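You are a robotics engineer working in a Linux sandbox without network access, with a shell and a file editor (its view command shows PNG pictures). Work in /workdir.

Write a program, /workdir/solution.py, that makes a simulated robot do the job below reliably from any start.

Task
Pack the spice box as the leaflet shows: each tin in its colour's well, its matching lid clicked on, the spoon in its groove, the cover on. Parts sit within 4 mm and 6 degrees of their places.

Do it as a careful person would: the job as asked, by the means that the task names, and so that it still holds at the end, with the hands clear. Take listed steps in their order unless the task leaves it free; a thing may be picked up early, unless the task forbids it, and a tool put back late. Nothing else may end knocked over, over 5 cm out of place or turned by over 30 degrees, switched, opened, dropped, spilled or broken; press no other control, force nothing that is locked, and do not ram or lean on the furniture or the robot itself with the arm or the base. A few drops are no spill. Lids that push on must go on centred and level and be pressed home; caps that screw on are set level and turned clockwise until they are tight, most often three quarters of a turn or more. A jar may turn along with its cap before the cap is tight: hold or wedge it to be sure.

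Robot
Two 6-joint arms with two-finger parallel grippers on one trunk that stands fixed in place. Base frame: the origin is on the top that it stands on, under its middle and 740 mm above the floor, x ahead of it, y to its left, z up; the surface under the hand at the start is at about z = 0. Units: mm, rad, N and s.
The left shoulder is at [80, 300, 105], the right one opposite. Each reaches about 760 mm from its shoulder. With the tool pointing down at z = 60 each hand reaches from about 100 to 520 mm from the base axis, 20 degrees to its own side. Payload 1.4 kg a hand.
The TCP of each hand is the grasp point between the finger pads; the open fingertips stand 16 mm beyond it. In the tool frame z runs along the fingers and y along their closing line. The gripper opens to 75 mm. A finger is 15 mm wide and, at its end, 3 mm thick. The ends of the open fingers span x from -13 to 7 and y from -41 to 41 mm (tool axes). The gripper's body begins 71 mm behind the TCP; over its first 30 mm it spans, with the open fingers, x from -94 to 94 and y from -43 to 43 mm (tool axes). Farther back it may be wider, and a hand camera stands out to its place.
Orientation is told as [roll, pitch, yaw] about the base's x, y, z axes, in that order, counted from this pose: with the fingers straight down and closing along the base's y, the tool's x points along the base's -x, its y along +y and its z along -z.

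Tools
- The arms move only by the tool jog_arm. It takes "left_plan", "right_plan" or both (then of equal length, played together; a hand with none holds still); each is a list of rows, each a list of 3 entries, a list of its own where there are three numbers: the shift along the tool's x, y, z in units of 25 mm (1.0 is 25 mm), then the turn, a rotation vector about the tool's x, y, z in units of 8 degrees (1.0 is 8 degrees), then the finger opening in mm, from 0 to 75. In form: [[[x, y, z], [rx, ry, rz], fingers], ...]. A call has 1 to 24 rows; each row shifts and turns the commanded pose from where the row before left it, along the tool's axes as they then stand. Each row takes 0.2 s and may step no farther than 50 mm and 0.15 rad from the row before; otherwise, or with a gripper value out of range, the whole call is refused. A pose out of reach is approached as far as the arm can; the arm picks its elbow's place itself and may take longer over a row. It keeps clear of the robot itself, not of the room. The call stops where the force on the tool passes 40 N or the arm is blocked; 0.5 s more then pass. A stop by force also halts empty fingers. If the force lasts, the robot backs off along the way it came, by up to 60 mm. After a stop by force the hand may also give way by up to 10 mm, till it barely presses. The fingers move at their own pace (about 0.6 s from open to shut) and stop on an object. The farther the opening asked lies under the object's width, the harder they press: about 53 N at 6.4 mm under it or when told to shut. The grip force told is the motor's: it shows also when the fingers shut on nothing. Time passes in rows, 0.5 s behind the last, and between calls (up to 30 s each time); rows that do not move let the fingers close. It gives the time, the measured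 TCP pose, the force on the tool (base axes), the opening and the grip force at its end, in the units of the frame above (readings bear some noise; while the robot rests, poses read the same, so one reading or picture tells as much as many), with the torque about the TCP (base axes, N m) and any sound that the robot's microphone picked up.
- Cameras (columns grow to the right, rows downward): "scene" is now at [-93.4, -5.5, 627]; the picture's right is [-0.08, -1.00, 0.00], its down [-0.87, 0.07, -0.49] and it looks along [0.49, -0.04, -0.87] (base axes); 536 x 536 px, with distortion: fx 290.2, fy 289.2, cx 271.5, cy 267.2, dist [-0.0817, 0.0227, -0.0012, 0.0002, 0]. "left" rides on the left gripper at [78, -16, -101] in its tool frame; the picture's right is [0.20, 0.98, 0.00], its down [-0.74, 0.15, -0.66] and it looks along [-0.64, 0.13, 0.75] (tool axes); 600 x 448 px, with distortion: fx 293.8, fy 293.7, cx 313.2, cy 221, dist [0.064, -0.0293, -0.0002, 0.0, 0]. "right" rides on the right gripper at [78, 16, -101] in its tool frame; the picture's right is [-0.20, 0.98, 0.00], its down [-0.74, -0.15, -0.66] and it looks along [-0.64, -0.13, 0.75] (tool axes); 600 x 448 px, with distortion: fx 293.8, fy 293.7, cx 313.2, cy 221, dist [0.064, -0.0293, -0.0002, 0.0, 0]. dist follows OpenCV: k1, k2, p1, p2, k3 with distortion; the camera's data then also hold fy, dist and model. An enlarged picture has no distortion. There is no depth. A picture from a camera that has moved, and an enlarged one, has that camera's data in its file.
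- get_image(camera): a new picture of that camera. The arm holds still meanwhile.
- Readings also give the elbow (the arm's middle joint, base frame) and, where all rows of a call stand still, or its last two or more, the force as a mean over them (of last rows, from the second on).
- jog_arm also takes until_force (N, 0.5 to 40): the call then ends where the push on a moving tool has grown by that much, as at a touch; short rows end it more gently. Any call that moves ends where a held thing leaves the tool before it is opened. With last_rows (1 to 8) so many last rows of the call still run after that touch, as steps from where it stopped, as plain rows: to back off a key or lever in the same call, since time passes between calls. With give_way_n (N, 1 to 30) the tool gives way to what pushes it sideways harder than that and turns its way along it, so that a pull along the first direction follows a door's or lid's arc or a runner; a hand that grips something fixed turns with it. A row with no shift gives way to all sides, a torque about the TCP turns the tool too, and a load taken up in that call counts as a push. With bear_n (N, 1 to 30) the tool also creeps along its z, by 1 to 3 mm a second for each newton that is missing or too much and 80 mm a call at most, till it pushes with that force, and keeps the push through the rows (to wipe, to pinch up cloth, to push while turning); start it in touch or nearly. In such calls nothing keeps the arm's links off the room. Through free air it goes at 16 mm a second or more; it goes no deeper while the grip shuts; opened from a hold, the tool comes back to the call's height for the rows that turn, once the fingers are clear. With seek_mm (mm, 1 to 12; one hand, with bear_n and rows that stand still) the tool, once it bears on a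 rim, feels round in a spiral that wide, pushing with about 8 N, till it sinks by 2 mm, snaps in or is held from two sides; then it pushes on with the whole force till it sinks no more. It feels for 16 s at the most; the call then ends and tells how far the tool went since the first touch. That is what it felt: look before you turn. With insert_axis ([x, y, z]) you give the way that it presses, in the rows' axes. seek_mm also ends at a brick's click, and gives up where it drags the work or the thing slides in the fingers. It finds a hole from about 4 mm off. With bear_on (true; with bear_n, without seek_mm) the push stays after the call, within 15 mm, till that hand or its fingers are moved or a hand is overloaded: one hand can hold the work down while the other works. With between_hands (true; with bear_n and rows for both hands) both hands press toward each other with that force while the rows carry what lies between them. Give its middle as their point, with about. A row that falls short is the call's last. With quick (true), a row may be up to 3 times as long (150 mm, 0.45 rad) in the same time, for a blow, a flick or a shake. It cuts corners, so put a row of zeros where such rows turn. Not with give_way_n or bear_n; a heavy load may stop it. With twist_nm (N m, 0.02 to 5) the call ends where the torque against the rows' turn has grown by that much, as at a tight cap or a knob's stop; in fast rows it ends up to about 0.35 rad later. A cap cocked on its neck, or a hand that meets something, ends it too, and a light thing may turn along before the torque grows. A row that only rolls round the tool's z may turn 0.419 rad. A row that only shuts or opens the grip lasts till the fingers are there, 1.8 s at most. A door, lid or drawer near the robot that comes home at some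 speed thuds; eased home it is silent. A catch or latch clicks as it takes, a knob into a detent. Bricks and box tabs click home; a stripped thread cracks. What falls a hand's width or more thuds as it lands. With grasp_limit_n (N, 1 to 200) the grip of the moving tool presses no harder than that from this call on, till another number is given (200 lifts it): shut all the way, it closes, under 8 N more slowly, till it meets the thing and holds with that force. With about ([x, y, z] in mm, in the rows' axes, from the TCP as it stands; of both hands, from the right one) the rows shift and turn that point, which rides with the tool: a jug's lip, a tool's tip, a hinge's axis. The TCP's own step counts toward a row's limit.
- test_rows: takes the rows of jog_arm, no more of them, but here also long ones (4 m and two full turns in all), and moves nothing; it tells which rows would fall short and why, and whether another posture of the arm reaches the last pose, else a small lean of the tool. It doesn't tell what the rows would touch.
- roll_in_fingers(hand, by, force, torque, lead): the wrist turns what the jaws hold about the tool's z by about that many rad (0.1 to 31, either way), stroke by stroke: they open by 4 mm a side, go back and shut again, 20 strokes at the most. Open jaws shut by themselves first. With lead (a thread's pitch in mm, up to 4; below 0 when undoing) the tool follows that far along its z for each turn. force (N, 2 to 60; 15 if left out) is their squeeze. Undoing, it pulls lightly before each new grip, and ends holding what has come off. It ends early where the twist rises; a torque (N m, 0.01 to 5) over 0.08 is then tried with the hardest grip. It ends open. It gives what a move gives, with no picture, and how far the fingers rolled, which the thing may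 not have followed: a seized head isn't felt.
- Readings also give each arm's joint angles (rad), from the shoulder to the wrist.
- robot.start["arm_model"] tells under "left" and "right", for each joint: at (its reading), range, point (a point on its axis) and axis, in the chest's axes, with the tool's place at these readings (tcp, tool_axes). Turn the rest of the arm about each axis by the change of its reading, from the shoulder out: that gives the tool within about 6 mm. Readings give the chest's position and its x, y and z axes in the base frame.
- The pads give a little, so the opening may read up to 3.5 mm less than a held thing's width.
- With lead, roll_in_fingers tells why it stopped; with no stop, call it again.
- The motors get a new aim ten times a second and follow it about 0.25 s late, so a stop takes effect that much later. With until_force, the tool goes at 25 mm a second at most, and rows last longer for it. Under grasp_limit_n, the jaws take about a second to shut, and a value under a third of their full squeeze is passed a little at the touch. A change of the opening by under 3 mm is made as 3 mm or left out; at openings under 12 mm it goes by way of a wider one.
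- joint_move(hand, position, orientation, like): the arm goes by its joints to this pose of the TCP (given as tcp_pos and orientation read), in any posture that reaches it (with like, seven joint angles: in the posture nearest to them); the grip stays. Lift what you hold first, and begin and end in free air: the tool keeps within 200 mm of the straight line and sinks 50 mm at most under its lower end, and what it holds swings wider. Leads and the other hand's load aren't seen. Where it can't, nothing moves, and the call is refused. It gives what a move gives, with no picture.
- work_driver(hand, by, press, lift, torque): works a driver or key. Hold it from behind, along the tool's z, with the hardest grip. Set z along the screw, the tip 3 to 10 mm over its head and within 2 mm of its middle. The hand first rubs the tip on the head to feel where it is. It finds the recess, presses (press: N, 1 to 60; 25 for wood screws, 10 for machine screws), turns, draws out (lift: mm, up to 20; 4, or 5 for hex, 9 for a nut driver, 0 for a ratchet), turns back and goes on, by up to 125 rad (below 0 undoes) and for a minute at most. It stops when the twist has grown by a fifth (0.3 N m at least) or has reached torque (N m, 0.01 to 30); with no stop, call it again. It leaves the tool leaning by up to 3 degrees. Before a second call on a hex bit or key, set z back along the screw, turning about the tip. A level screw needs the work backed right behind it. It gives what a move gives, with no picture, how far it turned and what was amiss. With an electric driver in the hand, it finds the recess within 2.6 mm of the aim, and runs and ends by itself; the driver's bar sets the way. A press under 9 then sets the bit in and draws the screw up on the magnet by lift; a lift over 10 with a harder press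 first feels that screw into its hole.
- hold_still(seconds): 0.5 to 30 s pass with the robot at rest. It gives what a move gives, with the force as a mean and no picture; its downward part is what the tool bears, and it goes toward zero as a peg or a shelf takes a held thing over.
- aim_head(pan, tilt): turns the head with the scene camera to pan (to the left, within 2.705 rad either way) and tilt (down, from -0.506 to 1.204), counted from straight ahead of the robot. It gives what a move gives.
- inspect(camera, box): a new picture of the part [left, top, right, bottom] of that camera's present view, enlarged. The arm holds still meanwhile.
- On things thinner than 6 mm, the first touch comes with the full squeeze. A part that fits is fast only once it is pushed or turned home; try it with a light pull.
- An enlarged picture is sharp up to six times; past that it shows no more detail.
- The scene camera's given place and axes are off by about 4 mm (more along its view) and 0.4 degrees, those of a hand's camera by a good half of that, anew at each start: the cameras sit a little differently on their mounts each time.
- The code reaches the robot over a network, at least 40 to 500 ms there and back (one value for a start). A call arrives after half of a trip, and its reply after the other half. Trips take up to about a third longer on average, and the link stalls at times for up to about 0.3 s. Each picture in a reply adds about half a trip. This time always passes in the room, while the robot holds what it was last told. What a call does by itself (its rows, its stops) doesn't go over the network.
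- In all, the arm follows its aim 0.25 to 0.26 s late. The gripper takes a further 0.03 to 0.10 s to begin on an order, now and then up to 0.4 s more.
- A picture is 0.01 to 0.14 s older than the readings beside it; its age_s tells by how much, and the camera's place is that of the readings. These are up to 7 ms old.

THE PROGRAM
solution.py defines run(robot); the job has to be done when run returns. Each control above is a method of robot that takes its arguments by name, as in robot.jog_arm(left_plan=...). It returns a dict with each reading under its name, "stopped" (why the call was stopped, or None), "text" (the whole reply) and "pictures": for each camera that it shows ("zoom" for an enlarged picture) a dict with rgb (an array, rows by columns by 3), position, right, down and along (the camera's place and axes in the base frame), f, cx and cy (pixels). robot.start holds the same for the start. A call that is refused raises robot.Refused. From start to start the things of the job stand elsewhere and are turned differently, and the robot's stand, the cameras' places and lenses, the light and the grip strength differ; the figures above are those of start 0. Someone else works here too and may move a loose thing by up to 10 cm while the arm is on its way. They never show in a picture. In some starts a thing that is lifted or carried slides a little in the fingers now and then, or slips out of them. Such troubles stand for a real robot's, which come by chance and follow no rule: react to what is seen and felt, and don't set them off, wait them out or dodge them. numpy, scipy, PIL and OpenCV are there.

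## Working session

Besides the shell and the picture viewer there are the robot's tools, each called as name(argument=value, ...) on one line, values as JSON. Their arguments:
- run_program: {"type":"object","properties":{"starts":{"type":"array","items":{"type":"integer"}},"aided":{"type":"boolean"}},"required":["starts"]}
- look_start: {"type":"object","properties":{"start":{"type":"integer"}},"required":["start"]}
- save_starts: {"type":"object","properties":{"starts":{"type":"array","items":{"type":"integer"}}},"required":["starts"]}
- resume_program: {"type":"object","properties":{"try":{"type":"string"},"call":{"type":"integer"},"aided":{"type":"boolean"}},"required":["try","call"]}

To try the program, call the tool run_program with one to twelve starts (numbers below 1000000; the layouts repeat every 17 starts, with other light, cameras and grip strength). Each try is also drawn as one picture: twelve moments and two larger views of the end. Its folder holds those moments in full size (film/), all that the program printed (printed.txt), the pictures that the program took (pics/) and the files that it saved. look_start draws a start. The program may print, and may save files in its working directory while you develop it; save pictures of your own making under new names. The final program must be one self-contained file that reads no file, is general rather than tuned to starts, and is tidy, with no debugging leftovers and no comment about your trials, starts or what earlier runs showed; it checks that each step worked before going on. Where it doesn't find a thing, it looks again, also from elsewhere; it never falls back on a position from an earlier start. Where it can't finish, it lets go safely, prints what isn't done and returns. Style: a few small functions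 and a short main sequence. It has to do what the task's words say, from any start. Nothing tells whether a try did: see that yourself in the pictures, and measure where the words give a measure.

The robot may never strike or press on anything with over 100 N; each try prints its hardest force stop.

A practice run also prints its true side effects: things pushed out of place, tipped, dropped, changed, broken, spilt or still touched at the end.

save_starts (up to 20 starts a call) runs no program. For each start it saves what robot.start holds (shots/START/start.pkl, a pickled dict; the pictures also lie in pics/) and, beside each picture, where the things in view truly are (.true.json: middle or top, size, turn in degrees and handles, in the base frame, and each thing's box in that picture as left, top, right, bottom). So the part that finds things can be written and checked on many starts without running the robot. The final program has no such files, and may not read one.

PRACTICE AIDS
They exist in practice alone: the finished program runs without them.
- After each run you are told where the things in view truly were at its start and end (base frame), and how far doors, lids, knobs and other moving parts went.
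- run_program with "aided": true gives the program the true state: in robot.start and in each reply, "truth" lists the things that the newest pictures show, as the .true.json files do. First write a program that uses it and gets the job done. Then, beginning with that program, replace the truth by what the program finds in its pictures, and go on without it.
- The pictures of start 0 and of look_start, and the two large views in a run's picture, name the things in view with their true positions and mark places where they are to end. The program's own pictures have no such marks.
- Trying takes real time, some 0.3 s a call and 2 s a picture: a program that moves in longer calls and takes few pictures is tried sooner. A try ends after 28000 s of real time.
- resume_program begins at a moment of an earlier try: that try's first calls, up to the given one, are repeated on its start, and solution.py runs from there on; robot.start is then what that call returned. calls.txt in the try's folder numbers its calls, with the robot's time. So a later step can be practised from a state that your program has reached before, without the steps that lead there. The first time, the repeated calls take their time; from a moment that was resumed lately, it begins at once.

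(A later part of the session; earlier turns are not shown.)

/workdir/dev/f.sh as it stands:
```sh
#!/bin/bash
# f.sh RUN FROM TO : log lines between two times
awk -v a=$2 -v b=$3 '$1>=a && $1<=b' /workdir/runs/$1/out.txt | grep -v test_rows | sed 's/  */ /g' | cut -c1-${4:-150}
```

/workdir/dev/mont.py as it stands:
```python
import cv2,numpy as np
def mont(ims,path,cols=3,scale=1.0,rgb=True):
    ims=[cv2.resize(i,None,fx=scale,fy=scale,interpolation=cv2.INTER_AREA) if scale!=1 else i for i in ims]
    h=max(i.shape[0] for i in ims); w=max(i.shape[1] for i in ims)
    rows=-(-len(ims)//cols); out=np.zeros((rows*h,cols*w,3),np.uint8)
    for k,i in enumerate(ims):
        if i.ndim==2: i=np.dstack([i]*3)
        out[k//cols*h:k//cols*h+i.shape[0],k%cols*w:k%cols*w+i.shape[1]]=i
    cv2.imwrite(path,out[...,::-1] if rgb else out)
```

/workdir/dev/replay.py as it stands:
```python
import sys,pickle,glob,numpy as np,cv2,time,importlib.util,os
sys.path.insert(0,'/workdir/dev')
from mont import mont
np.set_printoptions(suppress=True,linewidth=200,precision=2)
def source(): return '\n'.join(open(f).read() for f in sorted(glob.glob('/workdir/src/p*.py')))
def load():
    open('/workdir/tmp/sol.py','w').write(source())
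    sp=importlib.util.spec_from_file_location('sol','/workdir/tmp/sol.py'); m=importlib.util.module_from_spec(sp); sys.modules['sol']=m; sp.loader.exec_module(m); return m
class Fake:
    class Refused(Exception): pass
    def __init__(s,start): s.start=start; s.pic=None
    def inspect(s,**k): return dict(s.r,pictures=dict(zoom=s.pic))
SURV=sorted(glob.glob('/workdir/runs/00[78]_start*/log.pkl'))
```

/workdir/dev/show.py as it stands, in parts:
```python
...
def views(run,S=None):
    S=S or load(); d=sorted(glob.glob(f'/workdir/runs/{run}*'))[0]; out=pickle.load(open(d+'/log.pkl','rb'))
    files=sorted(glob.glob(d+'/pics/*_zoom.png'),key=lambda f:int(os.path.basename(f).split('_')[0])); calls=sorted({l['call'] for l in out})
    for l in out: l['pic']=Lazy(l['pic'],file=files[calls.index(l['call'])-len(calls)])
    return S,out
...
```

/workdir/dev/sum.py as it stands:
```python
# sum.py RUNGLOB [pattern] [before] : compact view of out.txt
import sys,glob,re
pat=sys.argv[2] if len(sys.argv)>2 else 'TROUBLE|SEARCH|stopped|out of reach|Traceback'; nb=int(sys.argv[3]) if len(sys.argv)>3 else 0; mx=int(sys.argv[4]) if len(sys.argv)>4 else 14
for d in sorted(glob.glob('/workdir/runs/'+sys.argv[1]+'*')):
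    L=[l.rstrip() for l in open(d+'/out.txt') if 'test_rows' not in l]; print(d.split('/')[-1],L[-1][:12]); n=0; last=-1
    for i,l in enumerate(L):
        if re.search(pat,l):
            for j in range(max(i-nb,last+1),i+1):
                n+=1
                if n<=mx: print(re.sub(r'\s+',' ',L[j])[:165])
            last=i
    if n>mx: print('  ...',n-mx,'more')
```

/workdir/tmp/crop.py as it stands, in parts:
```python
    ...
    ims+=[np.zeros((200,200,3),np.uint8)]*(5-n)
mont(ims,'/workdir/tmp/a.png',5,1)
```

run_program(starts=[122,123,124,125,126,127,128,129])

```text
start 122: the program ran to its end; ended at 875 s after 698 calls; force stops 0; side effects: none; picture: runs/030_start122/film.png
truly, at the start (base frame, mm): spice box middle [396.0, 108.0, 14.0], turned -89.0 degrees; yellow turmeric tin middle [347.0, 273.0, 20.0], turned -90.0 degrees; black pepper tin middle [340.0, -391.0, 20.0], turned -85.0 degrees; red chilli tin middle [442.0, 385.0, 20.0], turned -114.0 degrees; green fennel tin middle [228.0, 280.0, 20.0], turned -110.0 degrees; white salt tin middle [407.0, -388.0, 20.0], turned -93.0 degrees; brown cumin tin middle [359.0, 370.0, 20.0], turned -103.0 degrees; orange sambar tin middle [218.0, -366.0, 20.0], turned -99.0 degrees; purple mustard tin middle [442.0, 290.0, 20.0], turned -76.0 degrees; blue dal tin middle [241.0, 380.0, 20.0], turned -99.0 degrees; spice spoon middle [560.0, 170.0, 10.0], turned -76.0 degrees; spice box cover middle [399.0, -238.0, 40.0], turned -88.0 degrees; yellow tin lid middle [184.0, 207.0, 12.0], turned 12.0 degrees; black tin lid middle [491.0, -72.0, 12.0], turned 22.0 degrees; red tin lid middle [512.0, 273.0, 12.0], turned 0.0 degrees; green tin lid middle [102.0, -107.0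, 12.0], turned 34.0 degrees
truly, at the end (base frame, mm): spice box middle [395.0, 108.0, 14.0], turned -89.0 degrees; yellow turmeric tin middle [470.0, 171.0, 28.0], turned -133.0 degrees; black pepper tin middle [472.0, 110.0, 28.0], turned -86.0 degrees; red chilli tin middle [474.0, 50.0, 28.0], turned 179.0 degrees; white salt tin middle [412.0, 109.0, 28.0], turned 98.0 degrees; brown cumin tin middle [413.0, 49.0, 28.0], turned -150.0 degrees; purple mustard tin middle [352.0, 108.0, 28.0], turned -112.0 degrees; blue dal tin middle [354.0, 48.0, 28.0], turned -175.0 degrees; spice spoon middle [302.0, 107.0, 30.0], turned -89.0 degrees; spice box cover middle [396.0, 109.0, 56.0], turned -88.0 degrees; yellow tin lid middle [470.0, 171.0, 53.0], turned 7.0 degrees; black tin lid middle [472.0, 110.0, 53.0], turned 31.0 degrees; red tin lid middle [474.0, 50.0, 53.0], turned -22.0 degrees; green tin lid middle [410.0, 169.0, 53.0], turned 122.0 degrees; white tin lid middle [412.0, 109.0, 53.0], turned -45.0 degrees; brown tin lid middle [413.0, 49.0, 53.0], turned 86.0 degrees
Trying again: the red tin is not where it was.
The spice box is packed.

start 123: the program ran to its end; ended at 888 s after 840 calls; force stops 0; side effects: none; picture: runs/030_start123/film.png
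truly, at the start (base frame, mm): spice box middle [411.0, 105.0, 14.0], turned -89.0 degrees; yellow turmeric tin middle [360.0, 260.0, 20.0], turned -60.0 degrees; black pepper tin middle [366.0, -390.0, 20.0], turned -104.0 degrees; red chilli tin middle [436.0, 340.0, 20.0], turned -71.0 degrees; green fennel tin middle [285.0, 253.0, 20.0], turned -93.0 degrees; white salt tin middle [443.0, -386.0, 20.0], turned -87.0 degrees; brown cumin tin middle [340.0, 366.0, 20.0], turned -79.0 degrees; orange sambar tin middle [148.0, -375.0, 20.0], turned -84.0 degrees; purple mustard tin middle [433.0, 273.0, 20.0], turned -90.0 degrees; blue dal tin middle [242.0, 356.0, 20.0], turned -78.0 degrees; spice spoon middle [609.0, 179.0, 10.0], turned -103.0 degrees; spice box cover middle [409.0, -235.0, 40.0], turned -92.0 degrees; yellow tin lid middle [211.0, 203.0, 12.0], turned 1.0 degrees; black tin lid middle [472.0, -75.0, 12.0], turned 35.0 degrees; red tin lid middle [522.0, 281.0, 12.0], turned 11.0 degrees; green tin lid middle [144.0, -82.0, 12.0], turned 14.0 degrees
truly, at the end (base frame, mm): spice box middle [411.0, 105.0, 14.0], turned -89.0 degrees; yellow turmeric tin middle [487.0, 167.0, 28.0], turned -112.0 degrees; black pepper tin middle [488.0, 107.0, 28.0], turned -33.0 degrees; red chilli tin middle [488.0, 46.0, 28.0], turned -86.0 degrees; white salt tin middle [428.0, 106.0, 28.0], turned 27.0 degrees; brown cumin tin middle [429.0, 45.0, 28.0], turned -124.0 degrees; purple mustard tin middle [368.0, 104.0, 28.0], turned -128.0 degrees; blue dal tin middle [369.0, 44.0, 28.0], turned -126.0 degrees; spice spoon middle [317.0, 103.0, 30.0], turned -89.0 degrees; spice box cover middle [411.0, 105.0, 56.0], turned -89.0 degrees; yellow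 tin lid middle [487.0, 167.0, 53.0], turned -6.0 degrees; black tin lid middle [488.0, 107.0, 53.0], turned 50.0 degrees; red tin lid middle [488.0, 46.0, 53.0], turned -7.0 degrees; green tin lid middle [426.0, 165.0, 53.0], turned 75.0 degrees; white tin lid middle [428.0, 106.0, 53.0], turned -56.0 degrees; brown tin lid middle [429.0, 45.0, 53.0], turned 61.0 degrees
Trying again: the red lid is not in the fingers.
Trying again: the red lid can't be brought to its seat as it is held.
Trying again: the arm was stopped at the orange tin.
The spice box is packed.

start 124: the program ran to its end; ended at 874 s after 676 calls; force stops 0; side effects: none; picture: runs/030_start124/film.png
truly, at the start (base frame, mm): spice box middle [397.0, 111.0, 14.0], turned -87.0 degrees; yellow turmeric tin middle [368.0, 263.0, 20.0], turned -96.0 degrees; black pepper tin middle [352.0, -380.0, 20.0], turned -91.0 degrees; red chilli tin middle [425.0, 376.0, 20.0], turned -83.0 degrees; green fennel tin middle [197.0, 245.0, 20.0], turned -119.0 degrees; white salt tin middle [447.0, -399.0, 20.0], turned -92.0 degrees; brown cumin tin middle [339.0, 347.0, 20.0], turned -98.0 degrees; purple mustard tin middle [438.0, 295.0, 20.0], turned -68.0 degrees; blue dal tin middle [205.0, 350.0, 20.0], turned -99.0 degrees; spice spoon middle [586.0, 177.0, 10.0], turned -57.0 degrees; spice box cover middle [403.0, -224.0, 40.0], turned -86.0 degrees; yellow tin lid middle [208.0, 171.0, 12.0], turned 0.0 degrees; black tin lid middle [433.0, -47.0, 12.0], turned -18.0 degrees; red tin lid middle [521.0, 278.0, 12.0], turned 5.0 degrees; green tin lid middle [168.0, -97.0, 12.0], turned -11.0 degrees; white tin lid middle [511.0, 370.0, 12.0], turned 11.0 degrees
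truly, at the end (base frame, mm): spice box middle [397.0, 111.0, 14.0], turned -87.0 degrees; yellow turmeric tin middle [470.0, 175.0, 28.0], turned -137.0 degrees; black pepper tin middle [474.0, 115.0, 28.0], turned -117.0 degrees; red chilli tin middle [478.0, 55.0, 28.0], turned -133.0 degrees; white salt tin middle [413.0, 112.0, 28.0], turned -6.0 degrees; brown cumin tin middle [417.0, 51.0, 28.0], turned -136.0 degrees; purple mustard tin middle [354.0, 108.0, 28.0], turned -97.0 degrees; blue dal tin middle [357.0, 49.0, 28.0], turned -178.0 degrees; spice spoon middle [305.0, 107.0, 30.0], turned -88.0 degrees; spice box cover middle [398.0, 110.0, 56.0], turned -87.0 degrees; yellow tin lid middle [470.0, 175.0, 53.0], turned 10.0 degrees; black tin lid middle [474.0, 115.0, 53.0], turned -1.0 degrees; red tin lid middle [478.0, 55.0, 53.0], turned -19.0 degrees; green tin lid middle [411.0, 172.0, 53.0], turned 39.0 degrees; white tin lid middle [413.0, 112.0, 53.0], turned -25.0 degrees; brown tin lid middle [417.0, 51.0, 53.0], turned 56.0 degrees
Trying again: the orange tin is not where it was.
The spice box is packed.

start 125: the program ran to its end; ended at 916 s after 690 calls; force stops 0; side effects: none; picture: runs/030_start125/film.png
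truly, at the start (base frame, mm): spice box middle [395.0, 111.0, 14.0], turned -85.0 degrees; yellow turmeric tin middle [357.0, 273.0, 20.0], turned -86.0 degrees; black pepper tin middle [353.0, -399.0, 20.0], turned -98.0 degrees; red chilli tin middle [424.0, 395.0, 20.0], turned -91.0 degrees; green fennel tin middle [232.0, 286.0, 20.0], turned -75.0 degrees; white salt tin middle [424.0, -398.0, 20.0], turned -88.0 degrees; brown cumin tin middle [353.0, 392.0, 20.0], turned -97.0 degrees; orange sambar tin middle [187.0, -347.0, 20.0], turned -124.0 degrees; purple mustard tin middle [444.0, 320.0, 20.0], turned -83.0 degrees; blue dal tin middle [273.0, 363.0, 20.0], turned -60.0 degrees; spice spoon middle [559.0, 171.0, 10.0], turned -85.0 degrees; spice box cover middle [390.0, -232.0, 40.0], turned -86.0 degrees; yellow tin lid middle [183.0, 191.0, 12.0], turned 12.0 degrees; black tin lid middle [437.0, -65.0, 12.0], turned 5.0 degrees; red tin lid middle [515.0, 281.0, 12.0], turned -3.0 degrees; green tin lid middle [105.0, -62.0, 12.0], turned -14.0 degrees
truly, at the end (base frame, mm): spice box middle [395.0, 111.0, 14.0], turned -85.0 degrees; yellow turmeric tin middle [466.0, 179.0, 28.0], turned -128.0 degrees; black pepper tin middle [471.0, 118.0, 28.0], turned -30.0 degrees; red chilli tin middle [477.0, 59.0, 28.0], turned -133.0 degrees; white salt tin middle [412.0, 112.0, 28.0], turned 32.0 degrees; brown cumin tin middle [417.0, 54.0, 28.0], turned -137.0 degrees; purple mustard tin middle [352.0, 107.0, 28.0], turned -125.0 degrees; blue dal tin middle [358.0, 47.0, 28.0], turned -109.0 degrees; spice spoon middle [304.0, 103.0, 30.0], turned -85.0 degrees; spice box cover middle [395.0, 111.0, 56.0], turned -85.0 degrees; yellow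 tin lid middle [466.0, 179.0, 53.0], turned 26.0 degrees; black tin lid middle [471.0, 118.0, 53.0], turned 27.0 degrees; red tin lid middle [477.0, 59.0, 53.0], turned -31.0 degrees; green tin lid middle [406.0, 172.0, 53.0], turned 75.0 degrees; white tin lid middle [412.0, 112.0, 53.0], turned -51.0 degrees; brown tin lid middle [417.0, 54.0, 53.0], turned 105.0 degrees
The spice box is packed.

start 126: the program ran to its end; ended at 796 s after 662 calls; force stops 0; side effects: none; picture: runs/030_start126/film.png
truly, at the start (base frame, mm): spice box middle [408.0, 111.0, 14.0], turned -88.0 degrees; yellow turmeric tin middle [358.0, 273.0, 20.0], turned -104.0 degrees; black pepper tin middle [373.0, -383.0, 20.0], turned -93.0 degrees; red chilli tin middle [437.0, 396.0, 20.0], turned -74.0 degrees; green fennel tin middle [266.0, 284.0, 20.0], turned -107.0 degrees; white salt tin middle [442.0, -388.0, 20.0], turned -112.0 degrees; brown cumin tin middle [359.0, 367.0, 20.0], turned -74.0 degrees; orange sambar tin middle [225.0, -288.0, 20.0], turned -54.0 degrees; purple mustard tin middle [442.0, 271.0, 20.0], turned -90.0 degrees; blue dal tin middle [155.0, 284.0, 20.0], turned -54.0 degrees; spice spoon middle [604.0, 174.0, 10.0], turned -74.0 degrees; spice box cover middle [404.0, -230.0, 40.0], turned -92.0 degrees; yellow tin lid middle [221.0, 187.0, 12.0], turned 32.0 degrees; black tin lid middle [478.0, -65.0, 12.0], turned 30.0 degrees; red tin lid middle [511.0, 264.0, 12.0], turned 4.0 degrees; green tin lid middle [142.0, -127.0, 12.0], turned 34.0 degrees
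truly, at the end (base frame, mm): spice box middle [408.0, 111.0, 14.0], turned -88.0 degrees; yellow turmeric tin middle [482.0, 175.0, 28.0], turned -149.0 degrees; black pepper tin middle [484.0, 114.0, 28.0], turned -90.0 degrees; red chilli tin middle [487.0, 54.0, 28.0], turned -108.0 degrees; white salt tin middle [425.0, 111.0, 28.0], turned -13.0 degrees; brown cumin tin middle [427.0, 52.0, 28.0], turned -114.0 degrees; purple mustard tin middle [364.0, 109.0, 28.0], turned -123.0 degrees; blue dal tin middle [367.0, 50.0, 28.0], turned 174.0 degrees; spice spoon middle [315.0, 107.0, 30.0], turned -88.0 degrees; spice box cover middle [409.0, 111.0, 56.0], turned -87.0 degrees; yellow tin lid middle [482.0, 175.0, 53.0], turned 37.0 degrees; black tin lid middle [484.0, 114.0, 53.0], turned 42.0 degrees; red tin lid middle [487.0, 54.0, 53.0], turned -17.0 degrees; green tin lid middle [422.0, 173.0, 53.0], turned 110.0 degrees; white tin lid middle [425.0, 111.0, 53.0], turned -54.0 degrees; brown tin lid middle [427.0, 52.0, 53.0], turned 124.0 degrees
The spice box is packed.

start 127: the program ran to its end; ended at 971 s after 816 calls; force stops 0; side effects: none; picture: runs/030_start127/film.png
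truly, at the start (base frame, mm): spice box middle [397.0, 106.0, 14.0], turned -87.0 degrees; yellow turmeric tin middle [339.0, 268.0, 20.0], turned -105.0 degrees; black pepper tin middle [354.0, -400.0, 20.0], turned -95.0 degrees; red chilli tin middle [432.0, 345.0, 20.0], turned -109.0 degrees; green fennel tin middle [264.0, 266.0, 20.0], turned -123.0 degrees; white salt tin middle [433.0, -402.0, 20.0], turned -90.0 degrees; brown cumin tin middle [346.0, 398.0, 20.0], turned -107.0 degrees; orange sambar tin middle [178.0, -276.0, 20.0], turned -73.0 degrees; purple mustard tin middle [428.0, 274.0, 20.0], turned -107.0 degrees; blue dal tin middle [262.0, 357.0, 20.0], turned -84.0 degrees; spice box cover middle [405.0, -250.0, 40.0], turned -93.0 degrees; yellow tin lid middle [223.0, 174.0, 12.0], turned 8.0 degrees; black tin lid middle [432.0, -56.0, 12.0], turned 31.0 degrees; red tin lid middle [524.0, 270.0, 12.0], turned -3.0 degrees; green tin lid middle [132.0, -114.0, 12.0], turned 8.0 degrees; white tin lid middle [523.0, 355.0, 12.0], turned 5.0 degrees
truly, at the end (base frame, mm): spice box middle [397.0, 105.0, 14.0], turned -87.0 degrees; yellow turmeric tin middle [471.0, 170.0, 28.0], turned -157.0 degrees; black pepper tin middle [473.0, 110.0, 28.0], turned -88.0 degrees; red chilli tin middle [476.0, 50.0, 28.0], turned -142.0 degrees; white salt tin middle [414.0, 106.0, 28.0], turned 85.0 degrees; brown cumin tin middle [417.0, 46.0, 28.0], turned -159.0 degrees; purple mustard tin middle [354.0, 103.0, 28.0], turned -136.0 degrees; blue dal tin middle [358.0, 43.0, 28.0], turned -133.0 degrees; spice spoon middle [303.0, 101.0, 30.0], turned -90.0 degrees; spice box cover middle [398.0, 105.0, 56.0], turned -87.0 degrees; yellow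 tin lid middle [471.0, 170.0, 53.0], turned 13.0 degrees; black tin lid middle [473.0, 110.0, 53.0], turned 52.0 degrees; red tin lid middle [476.0, 50.0, 53.0], turned -27.0 degrees; green tin lid middle [411.0, 166.0, 53.0], turned 65.0 degrees; white tin lid middle [414.0, 106.0, 53.0], turned -28.0 degrees; brown tin lid middle [417.0, 46.0, 53.0], turned 17.0 degrees
Trying again: the black lid does not go home.
Trying again: the orange tin is not in the fingers.
The spice box is packed.

start 128: the program ran to its end; ended at 1014 s after 699 calls; force stops 0; side effects: none; picture: runs/030_start128/film.png
truly, at the start (base frame, mm): spice box middle [402.0, 110.0, 14.0], turned -96.0 degrees; yellow turmeric tin middle [350.0, 286.0, 20.0], turned -91.0 degrees; black pepper tin middle [341.0, -416.0, 20.0], turned -92.0 degrees; red chilli tin middle [445.0, 371.0, 20.0], turned -90.0 degrees; green fennel tin middle [235.0, 289.0, 20.0], turned -101.0 degrees; white salt tin middle [435.0, -397.0, 20.0], turned -87.0 degrees; brown cumin tin middle [350.0, 351.0, 20.0], turned -73.0 degrees; orange sambar tin middle [214.0, -276.0, 20.0], turned -72.0 degrees; purple mustard tin middle [427.0, 294.0, 20.0], turned -92.0 degrees; blue dal tin middle [221.0, 366.0, 20.0], turned -74.0 degrees; spice spoon middle [599.0, 173.0, 10.0], turned -70.0 degrees; spice box cover middle [396.0, -221.0, 40.0], turned -83.0 degrees; yellow tin lid middle [197.0, 179.0, 12.0], turned -4.0 degrees; black tin lid middle [508.0, -50.0, 12.0], turned -7.0 degrees; red tin lid middle [504.0, 275.0, 12.0], turned 1.0 degrees; green tin lid middle [105.0, -74.0, 12.0], turned 13.0 degrees
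truly, at the end (base frame, mm): spice box middle [410.0, 108.0, 14.0], turned -93.0 degrees; yellow turmeric tin middle [491.0, 163.0, 28.0], turned -162.0 degrees; black pepper tin middle [487.0, 103.0, 28.0], turned 4.0 degrees; red chilli tin middle [483.0, 43.0, 28.0], turned -124.0 degrees; green fennel tin middle [431.0, 166.0, 28.0], turned -113.0 degrees; white salt tin middle [427.0, 106.0, 28.0], turned 22.0 degrees; brown cumin tin middle [423.0, 47.0, 28.0], turned -118.0 degrees; orange sambar tin middle [371.0, 169.0, 28.0], turned 74.0 degrees; purple mustard tin middle [367.0, 110.0, 28.0], turned -139.0 degrees; blue dal tin middle [363.0, 50.0, 28.0], turned -161.0 degrees; spice spoon middle [318.0, 113.0, 30.0], turned -93.0 degrees; spice box cover middle [409.0, 107.0, 56.0], turned -94.0 degrees; yellow tin lid middle [491.0, 163.0, 53.0], turned 4.0 degrees; black tin lid middle [487.0, 103.0, 53.0], turned 19.0 degrees; red tin lid middle [483.0, 43.0, 53.0], turned -22.0 degrees; green tin lid middle [431.0, 166.0, 53.0], turned 122.0 degrees
Trying again: the spoon does not lie in its seat.
Trying again: the spoon does not lie in its seat.
The spice box is packed.

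start 129: the program ran to its end; ended at 936 s after 788 calls; force stops 0; side effects: none; picture: runs/030_start129/film.png
truly, at the start (base frame, mm): spice box middle [389.0, 120.0, 14.0], turned -91.0 degrees; yellow turmeric tin middle [338.0, 270.0, 20.0], turned -96.0 degrees; black pepper tin middle [368.0, -400.0, 20.0], turned -91.0 degrees; red chilli tin middle [421.0, 399.0, 20.0], turned -92.0 degrees; green fennel tin middle [247.0, 267.0, 20.0], turned -84.0 degrees; white salt tin middle [433.0, -400.0, 20.0], turned -88.0 degrees; brown cumin tin middle [350.0, 347.0, 20.0], turned -94.0 degrees; orange sambar tin middle [200.0, -270.0, 20.0], turned -117.0 degrees; purple mustard tin middle [414.0, 290.0, 20.0], turned -91.0 degrees; blue dal tin middle [266.0, 400.0, 20.0], turned -52.0 degrees; spice spoon middle [570.0, 160.0, 10.0], turned -87.0 degrees; spice box cover middle [397.0, -238.0, 40.0], turned -92.0 degrees; yellow tin lid middle [213.0, 196.0, 12.0], turned -5.0 degrees; black tin lid middle [457.0, -61.0, 12.0], turned -13.0 degrees; red tin lid middle [484.0, 280.0, 12.0], turned -2.0 degrees; green tin lid middle [144.0, -137.0, 12.0], turned 7.0 degrees
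truly, at the end (base frame, mm): spice box middle [389.0, 120.0, 14.0], turned -91.0 degrees; yellow turmeric tin middle [467.0, 179.0, 28.0], turned -150.0 degrees; black pepper tin middle [466.0, 119.0, 28.0], turned -21.0 degrees; red chilli tin middle [465.0, 59.0, 28.0], turned -133.0 degrees; white salt tin middle [406.0, 120.0, 28.0], turned 8.0 degrees; brown cumin tin middle [405.0, 60.0, 28.0], turned -143.0 degrees; purple mustard tin middle [345.0, 121.0, 28.0], turned -110.0 degrees; blue dal tin middle [345.0, 61.0, 28.0], turned -99.0 degrees; spice spoon middle [299.0, 123.0, 30.0], turned -91.0 degrees; spice box cover middle [389.0, 120.0, 56.0], turned -91.0 degrees; yellow tin lid middle [467.0, 179.0, 53.0], turned -6.0 degrees; black tin lid middle [466.0, 119.0, 53.0], turned 11.0 degrees; red tin lid middle [465.0, 59.0, 53.0], turned -29.0 degrees; green tin lid middle [408.0, 180.0, 53.0], turned 72.0 degrees; white tin lid middle [406.0, 120.0, 53.0], turned -40.0 degrees; brown tin lid middle [405.0, 60.0, 53.0], turned 79.0 degrees
Trying again: the purple tin is not in the fingers.
Trying again: the cover is not in the fingers.
The spice box is packed.
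```

```bash
cd /workdir; ls runs/030_start122/film; cat > dev/ends.py <<'E'
# ends.py RUNGLOB : the program's last picture of the box before the cover + the last picture
import sys; sys.path.insert(0,'/workdir/dev')
from replay import *
ims=[]
for d in sorted(glob.glob('/workdir/runs/'+sys.argv[1]+'*')):
    f=sorted(glob.glob(d+'/pics/*_zoom.png'),key=lambda f:int(os.path.basename(f).split('_')[0]))[-1]
    im=cv2.imread(f)[...,::-1].copy(); cv2.putText(im,d[-3:],(4,24),0,.9,(255,255,255),2); ims.append(im)
mont(ims,'/workdir/tmp/a.png',4,.6)
E
python dev/ends.py 030; python dev/sum.py 030 'TROUBLE|stopped|out of reach|anywhere' 0 12
```

```text
00_0s.png
01_24s.png
02_61s.png
03_112s.png
04_142s.png
05_213s.png
06_296s.png
07_369s.png
08_456s.png
09_564s.png
10_772s.png
11_875s.png
030_start122  874.5 #698 
 95.3 #46 TROUBLE the red tin is not where it was
 158.3 #87 anywhere red tin mid [357.6 429.6 17.2] axis [0.1 0.1 1. ] tilt 5 views 23-41
030_start123  887.9 #840 
 195.1 #149 > jog_arm {} {'stopped': 'stopped in row 1 (left hand): the held thing left the tool; the commanded pose is now the measured one', 'stopped in row 1 (lef
 195.1 #149 TROUBLE the red lid is not in the fingers
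 255.0 #191 anywhere red lid mid [521.7 284.4 7.2] axis [0.1 0. 1. ] tilt 8 views 55-73
 294.3 #203 TROUBLE the red lid can't be brought to its seat as it is held
 643.9 #569 > jog_arm {} {'right hand out of reach, approached as far as the arm can': "row 1 (row 1: the arm would meet the robot's body; short by 3.0 mm and 0.035 
 643.9 #569 TROUBLE the arm was stopped at the orange tin
030_start124  874.2 #676 
 604.5 #460 TROUBLE the orange tin is not where it was
030_start125  916.0 #690 
030_start126  796.0 #662 
030_start127  971.0 #816 
 281.5 #213 TROUBLE the black lid does not go home
 623.3 #540 > jog_arm {} {'stopped': 'stopped in row 6 (right hand): the held thing left the tool; the commanded pose is now the measured one', 'stopped in row 6 (ri
 623.3 #540 TROUBLE the orange tin is not in the fingers
 687.5 #583 anywhere orange tin mid [ 194.5 -251.9 16.8] axis [ 0.1 -0. 1. ] tilt 4 views 158-176
030_start128 1013.5 #699 
 886.9 #604 TROUBLE the spoon does not lie in its seat
 913.3 #628 TROUBLE the spoon does not lie in its seat
030_start129  935.5 #788 
 507.7 #460 > jog_arm {} {'stopped': 'stopped in row 1 (left hand): the held thing left the tool; the commanded pose is now the measured one', 'stopped in row 1 (lef
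 507.7 #460 TROUBLE the purple tin is not in the fingers
 566.4 #502 anywhere purple tin mid [406.1 297.5 15.6] axis [0.1 0.1 1. ] tilt 6 views 145-163
 801.8 #700 > jog_arm {} {'stopped': 'stopped in row 3 (right hand): the held thing left the tool; the commanded pose is now the measured one', 'stopped in row 3 (ri
 801.8 #700 TROUBLE the cover is not in the fingers
 862.2 #743 anywhere cover mid [ 404.7 -228.2 28. ] axis [0. 0. 1.] tilt 1 views 223-241
```

View /workdir/tmp/a.png

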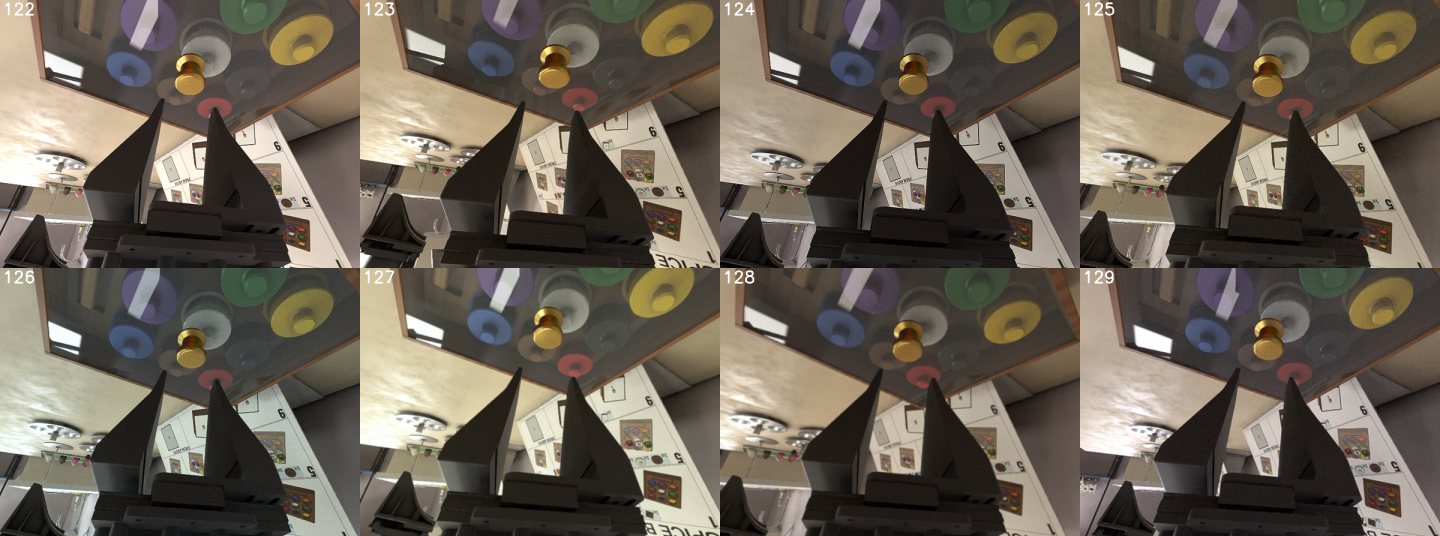

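View /workdir/runs/030_start128/film.png

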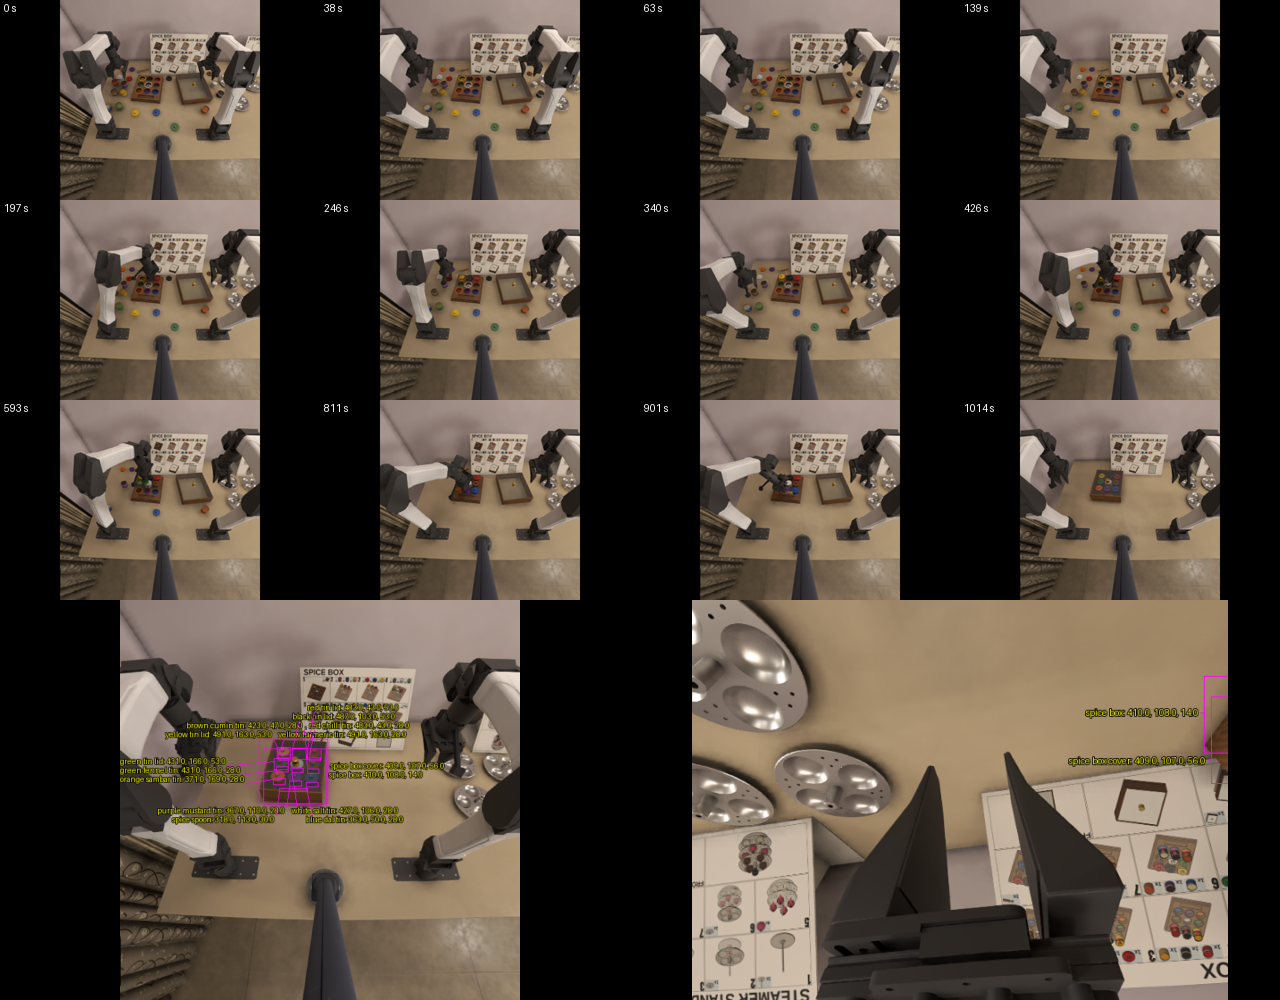

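```bash
cd /workdir && dev/f.sh 030_start128 872 940 | grep -vE "move l (travel|pick)|fit look_at " | cut -c1-135
```

```text
 872.1 #591 fit look_at_load spoon v185 0.78/119 sc0.24 d [ 1.1 1.1 -0.5] [ 1.7 -1.5 1.3] at [307.9 113.2 66.1]
 872.1 #591 fit sight_box box v185 0.95/57 sc0.14 d [-2.6 -0.9 0.8] [-0.5 0. -0.1] at [396.4 99.7 1.4]
 874.2 #592 move l line_up [306.5 119.5 66.9] err [ 0.1 -0.2 -1.2] [0. 0.2 0. ] F [0.1, -0.3, 0.2] w 11.20
 874.2 #593 fit look_at_load spoon v186 0.81/124 sc0.17 d [-1.7 -1.1 0.4] [-0.5 2.1 -1.8] at [303.3 109.3 43.5]
 874.2 #593 fit sight_box box v186 0.95/69 sc0.20 d [ 1.4 1.9 -0.9] [-0.3 0.3 0.2] at [397.8 101.6 0.5]
 876.1 #594 move l line_up [308.6 121.4 57.6] err [ 1. -0.4 3.5] [-0.1 -0.4 -0. ] F [1.7, 0.1, -0.1] w 11.20
 876.1 #595 fit look_at_load spoon v187 0.78/119 sc0.15 d [ 1.6 -0.2 0.1] [ 0.4 -0.5 1.8] at [309.2 111.4 38.5]
 876.1 #595 fit sight_box box v187 0.92/73 sc0.16 d [-0.4 -1.5 0.8] [-0.3 -0.1 -0.3] at [397.3 100.1 1.3]
 878.1 #596 move l line_up [307. 120.3 56.9] err [-1. 0.2 0. ] [0. 0.5 0.2] F [-0.1, -0.6, -1.0] w 11.20
 878.1 #597 fit look_at_load spoon v188 0.84/128 sc0.10 d [-0.9 -1.3 0.5] [-1.5 -0.1 -1.9] at [303.9 109.9 34.6]
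 878.1 #597 fit sight_box box v188 0.96/77 sc0.19 d [ 1. 1.8 -0.1] [-0.3 -0.3 0.2] at [398.4 101.9 1.2]
 880.0 #598 move l line_up [308.8 122.5 56.5] err [ 1.4 -0.3 2.2] [-0.5 -0.5 -0.1] F [1.0, -0.4, -0.1] w 11.20
 880.0 #598 press_home from [ 1.5 -0.5 15.2 -0.5 -0.5 -0.1]
 881.8 #599 move l press_home [308.8 122.5 40.5] err [-0.8 -0.2 2. ] [-0. 0.1 0.1] F [0.6, 0.5, 4.5] w 11.20
 882.9 #600 move l press_home [308. 122.2 42.5] err [0.4 0.4 0.3] [-0. -0. 0.1] F [0.2, -0.7, 1.0] w 11.20
 882.9 #600 let_go yaw -97 lean 39 roll 1 in box [-0.1 -0.4 -0.7] F [0.2, -0.7, 1.0]
 884.0 #601 move l let_go [308.4 122.6 42.8] err [0. 0.1 0. ] [-0. 0. 0.] F [-0.6, -0.1, 1.0] w 11.20
 886.9 #603 move l let_go [307.7 122.6 87.8] err [-0.4 0.7 2.6] [-0.3 -0.7 0. ] F [0.3, -0.4, -1.3] w 16.90
 886.9 #604 fit confirm spoon v189 0.88/158 sc0.15 d [-0.8 1.4 1.2] [-0. 1.5 0.8] at [306. 113.8 21.9]
 886.9 #604 fit confirm box v189 0.98/89 sc0.34 d [-1.6 -1.8 0.1] [-0.1 0.5 -0.2] at [396.8 100. 1.3]
 886.9 #604 TROUBLE the spoon does not lie in its seat
 886.9 #604 == advance spoon [306. 113.8 21.9]
 886.9 #605 pick left spoon [305.4 121.5 45.9] yaw -102 lean 35 roll 11
 898.4 #615 fit look_at_load spoon v193 0.78/130 sc0.15 d [ 0.6 2.4 -4. ] [ 3.5 -1.5 1. ] at [313.6 112.5 47.7]
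 898.4 #615 seat spoon
 901.5 #618 fit look_at_load spoon v194 0.81/128 sc0.19 d [ 0.1 -1.8 2.1] [-3.6 0.7 0.4] at [310.3 110.1 64.8]
 901.5 #618 fit sight_box box v194 0.93/52 sc0.12 d [-0.8 -0. 0.2] [-0.5 0. 0.2] at [397.6 101.9 1.4]
 903.7 #619 move l line_up [307.9 119.2 71.3] err [ 1. 0.2 -1.7] [-0.1 0.1 -0.1] F [-0.5, 0.1, 0.6] w 10.80
 903.7 #620 fit look_at_load spoon v195 0.81/134 sc0.24 d [ 0.2 -1.2 -1.1] [ 0.2 -1.4 -1.1] at [307.2 111.2 41.6]
 903.7 #620 fit sight_box box v195 0.90/62 sc0.09 d [-0.9 -1.7 -0.8] [-0.2 0.4 -0.4] at [396.7 100.2 0.7]
 905.6 #621 move l line_up [308.2 118.8 63.1] err [ 0.4 0. -1.5] [-0.2 -0.2 0.4] F [0.2, -0.9, 0.4] w 10.80
 905.6 #622 fit look_at_load spoon v196 0.84/134 sc0.19 d [0.4 0.3 1.9] [-1.3 1.9 0.6] at [306.4 111.3 35.7]
 905.6 #622 fit sight_box box v196 0.90/76 sc0.17 d [ 1.3 1.5 -0.1] [-0.4 0.1 0.3] at [397.9 101.7 0.6]
 905.6 #622 press_home from [-0.2 -0.8 15. -1.2 1.9 0.7]
 908.3 #623 move l press_home [308.4 118.8 44.2] err [ 1.9 -1.1 2.8] [-0.3 -0.2 -0.2] F [-1.1, 2.3, 4.7] w 10.80
 909.4 #624 move l press_home [310.3 117.7 47. ] err [0.2 0.2 0.4] [-0.1 -0.1 0.1] F [-1.3, 0.0, 1.2] w 10.80
 909.4 #624 let_go yaw -97 lean 36 roll 0 in box [0.8 2.4 0.3] F [-1.3, 0.0, 1.2]
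 910.4 #625 move l let_go [310.5 117.9 47.4] err [-0.1 -0.2 -0. ] [ 0. -0. 0.] F [-0.7, 1.3, 0.3] w 10.80
 913.3 #627 move l let_go [311. 117.4 92.5] err [ 0.8 0. -0.6] [-0. -0.1 -0. ] F [-0.1, 0.6, -0.7] w 16.60
 913.3 #628 fit confirm spoon v197 0.82/138 sc0.12 d [ 1.7 -0.6 1.4] [0.3 1.3 0.2] at [308.3 111.6 22.2]
 913.3 #628 fit confirm box v197 0.98/84 sc0.30 d [-1.6 -2.4 -0.1] [ 0.2 0.7 -0.3] at [396.3 99.3 0.4]
 913.3 #628 TROUBLE the spoon does not lie in its seat
 913.3 #628 == advance spoon [308.3 111.6 22.2]
 913.3 #629 pick left spoon [303.3 119.6 44.3] yaw -107 lean 35 roll 35
 925.5 #639 fit look_at_load spoon v201 0.76/133 sc0.15 d [ 2.9 -0.7 -6.2] [ 0.6 -1.6 -1.9] at [321.4 103.8 51.6]
 925.5 #639 seat spoon
 929.1 #642 fit look_at_load spoon v202 0.79/132 sc0.28 d [0.2 3.9 2. ] [2.5 1.7 2.2] at [305.5 119.2 62.7]
 929.1 #642 fit sight_box box v202 0.58/31 sc0.22 d [ 6.4 -0.9 1.8] [-0.1 0.2 1.4] at [404.4 100.8 2.4]
 931.6 #643 move l line_up [313.9 113.1 75.2] err [-1. 1.3 -0.9] [ 0.6 -0.1 0.1] F [-0.3, 0.0, 0.6] w 10.80
 931.6 #644 fit look_at_load spoon v203 0.85/150 sc0.24 d [-0.1 -0.6 0.5] [-0.6 -0.1 -0.3] at [311.8 109.8 45.2]
 931.6 #644 fit sight_box box v203 0.88/60 sc0.14 d [-0.3 -4. -1.9] [-0.5 0.3 0.4] at [404.1 96.8 0.5]
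 933.5 #645 move l line_up [313.8 108.8 64.2] err [-1.2 1.4 -1.4] [0.3 0.3 0. ] F [-0.3, 0.3, -0.5] w 10.80
 933.5 #646 fit look_at_load spoon v204 0.85/150 sc0.13 d [ 0.2 -0.2 0.1] [-0.4 -0.2 -0.1] at [311.3 105.7 33.5]
 933.5 #646 fit sight_box box v204 0.84/71 sc0.24 d [0.4 0.1 0.2] [-0.3 -0.2 0.1] at [404.5 96.8 0.7]
 935.4 #647 move l line_up [314. 108.5 62.5] err [0.7 0.6 0.1] [-0.1 0.2 0.2] F [0.4, 0.3, 0.4] w 10.80
 935.4 #648 fit look_at_load spoon v205 0.82/143 sc0.14 d [-0.1 -0.4 0.6] [-0.4 -0.1 -0.1] at [313.2 104.4 33.9]
 935.4 #648 fit sight_box box v205 0.81/65 sc0.20 d [-0.1 0.2 -0.2] [-0.2 0.2 -0. ] at [404.4 97. 0.4]
 935.4 #648 press_home from [ 0.5 -0. 13.2 -0.6 -0.3 0.2]
 938.1 #649 move l press_home [314.3 108.6 46.9] err [ 0.4 -0.1 2.8] [-0.1 -0.1 -0.1] F [-0.6, 1.0, 3.2] w 10.80
 939.2 #650 move l press_home [314.7 108.5 49.7] err [ 0.2 -0.1 0.4] [-0.1 0. 0.2] F [-1.0, 0.2, -0.3] w 10.80
 939.2 #650 let_go yaw -94 lean 37 roll 0 in box [0.2 0.7 0.2] F [-1.0, 0.2, -0.3]
```

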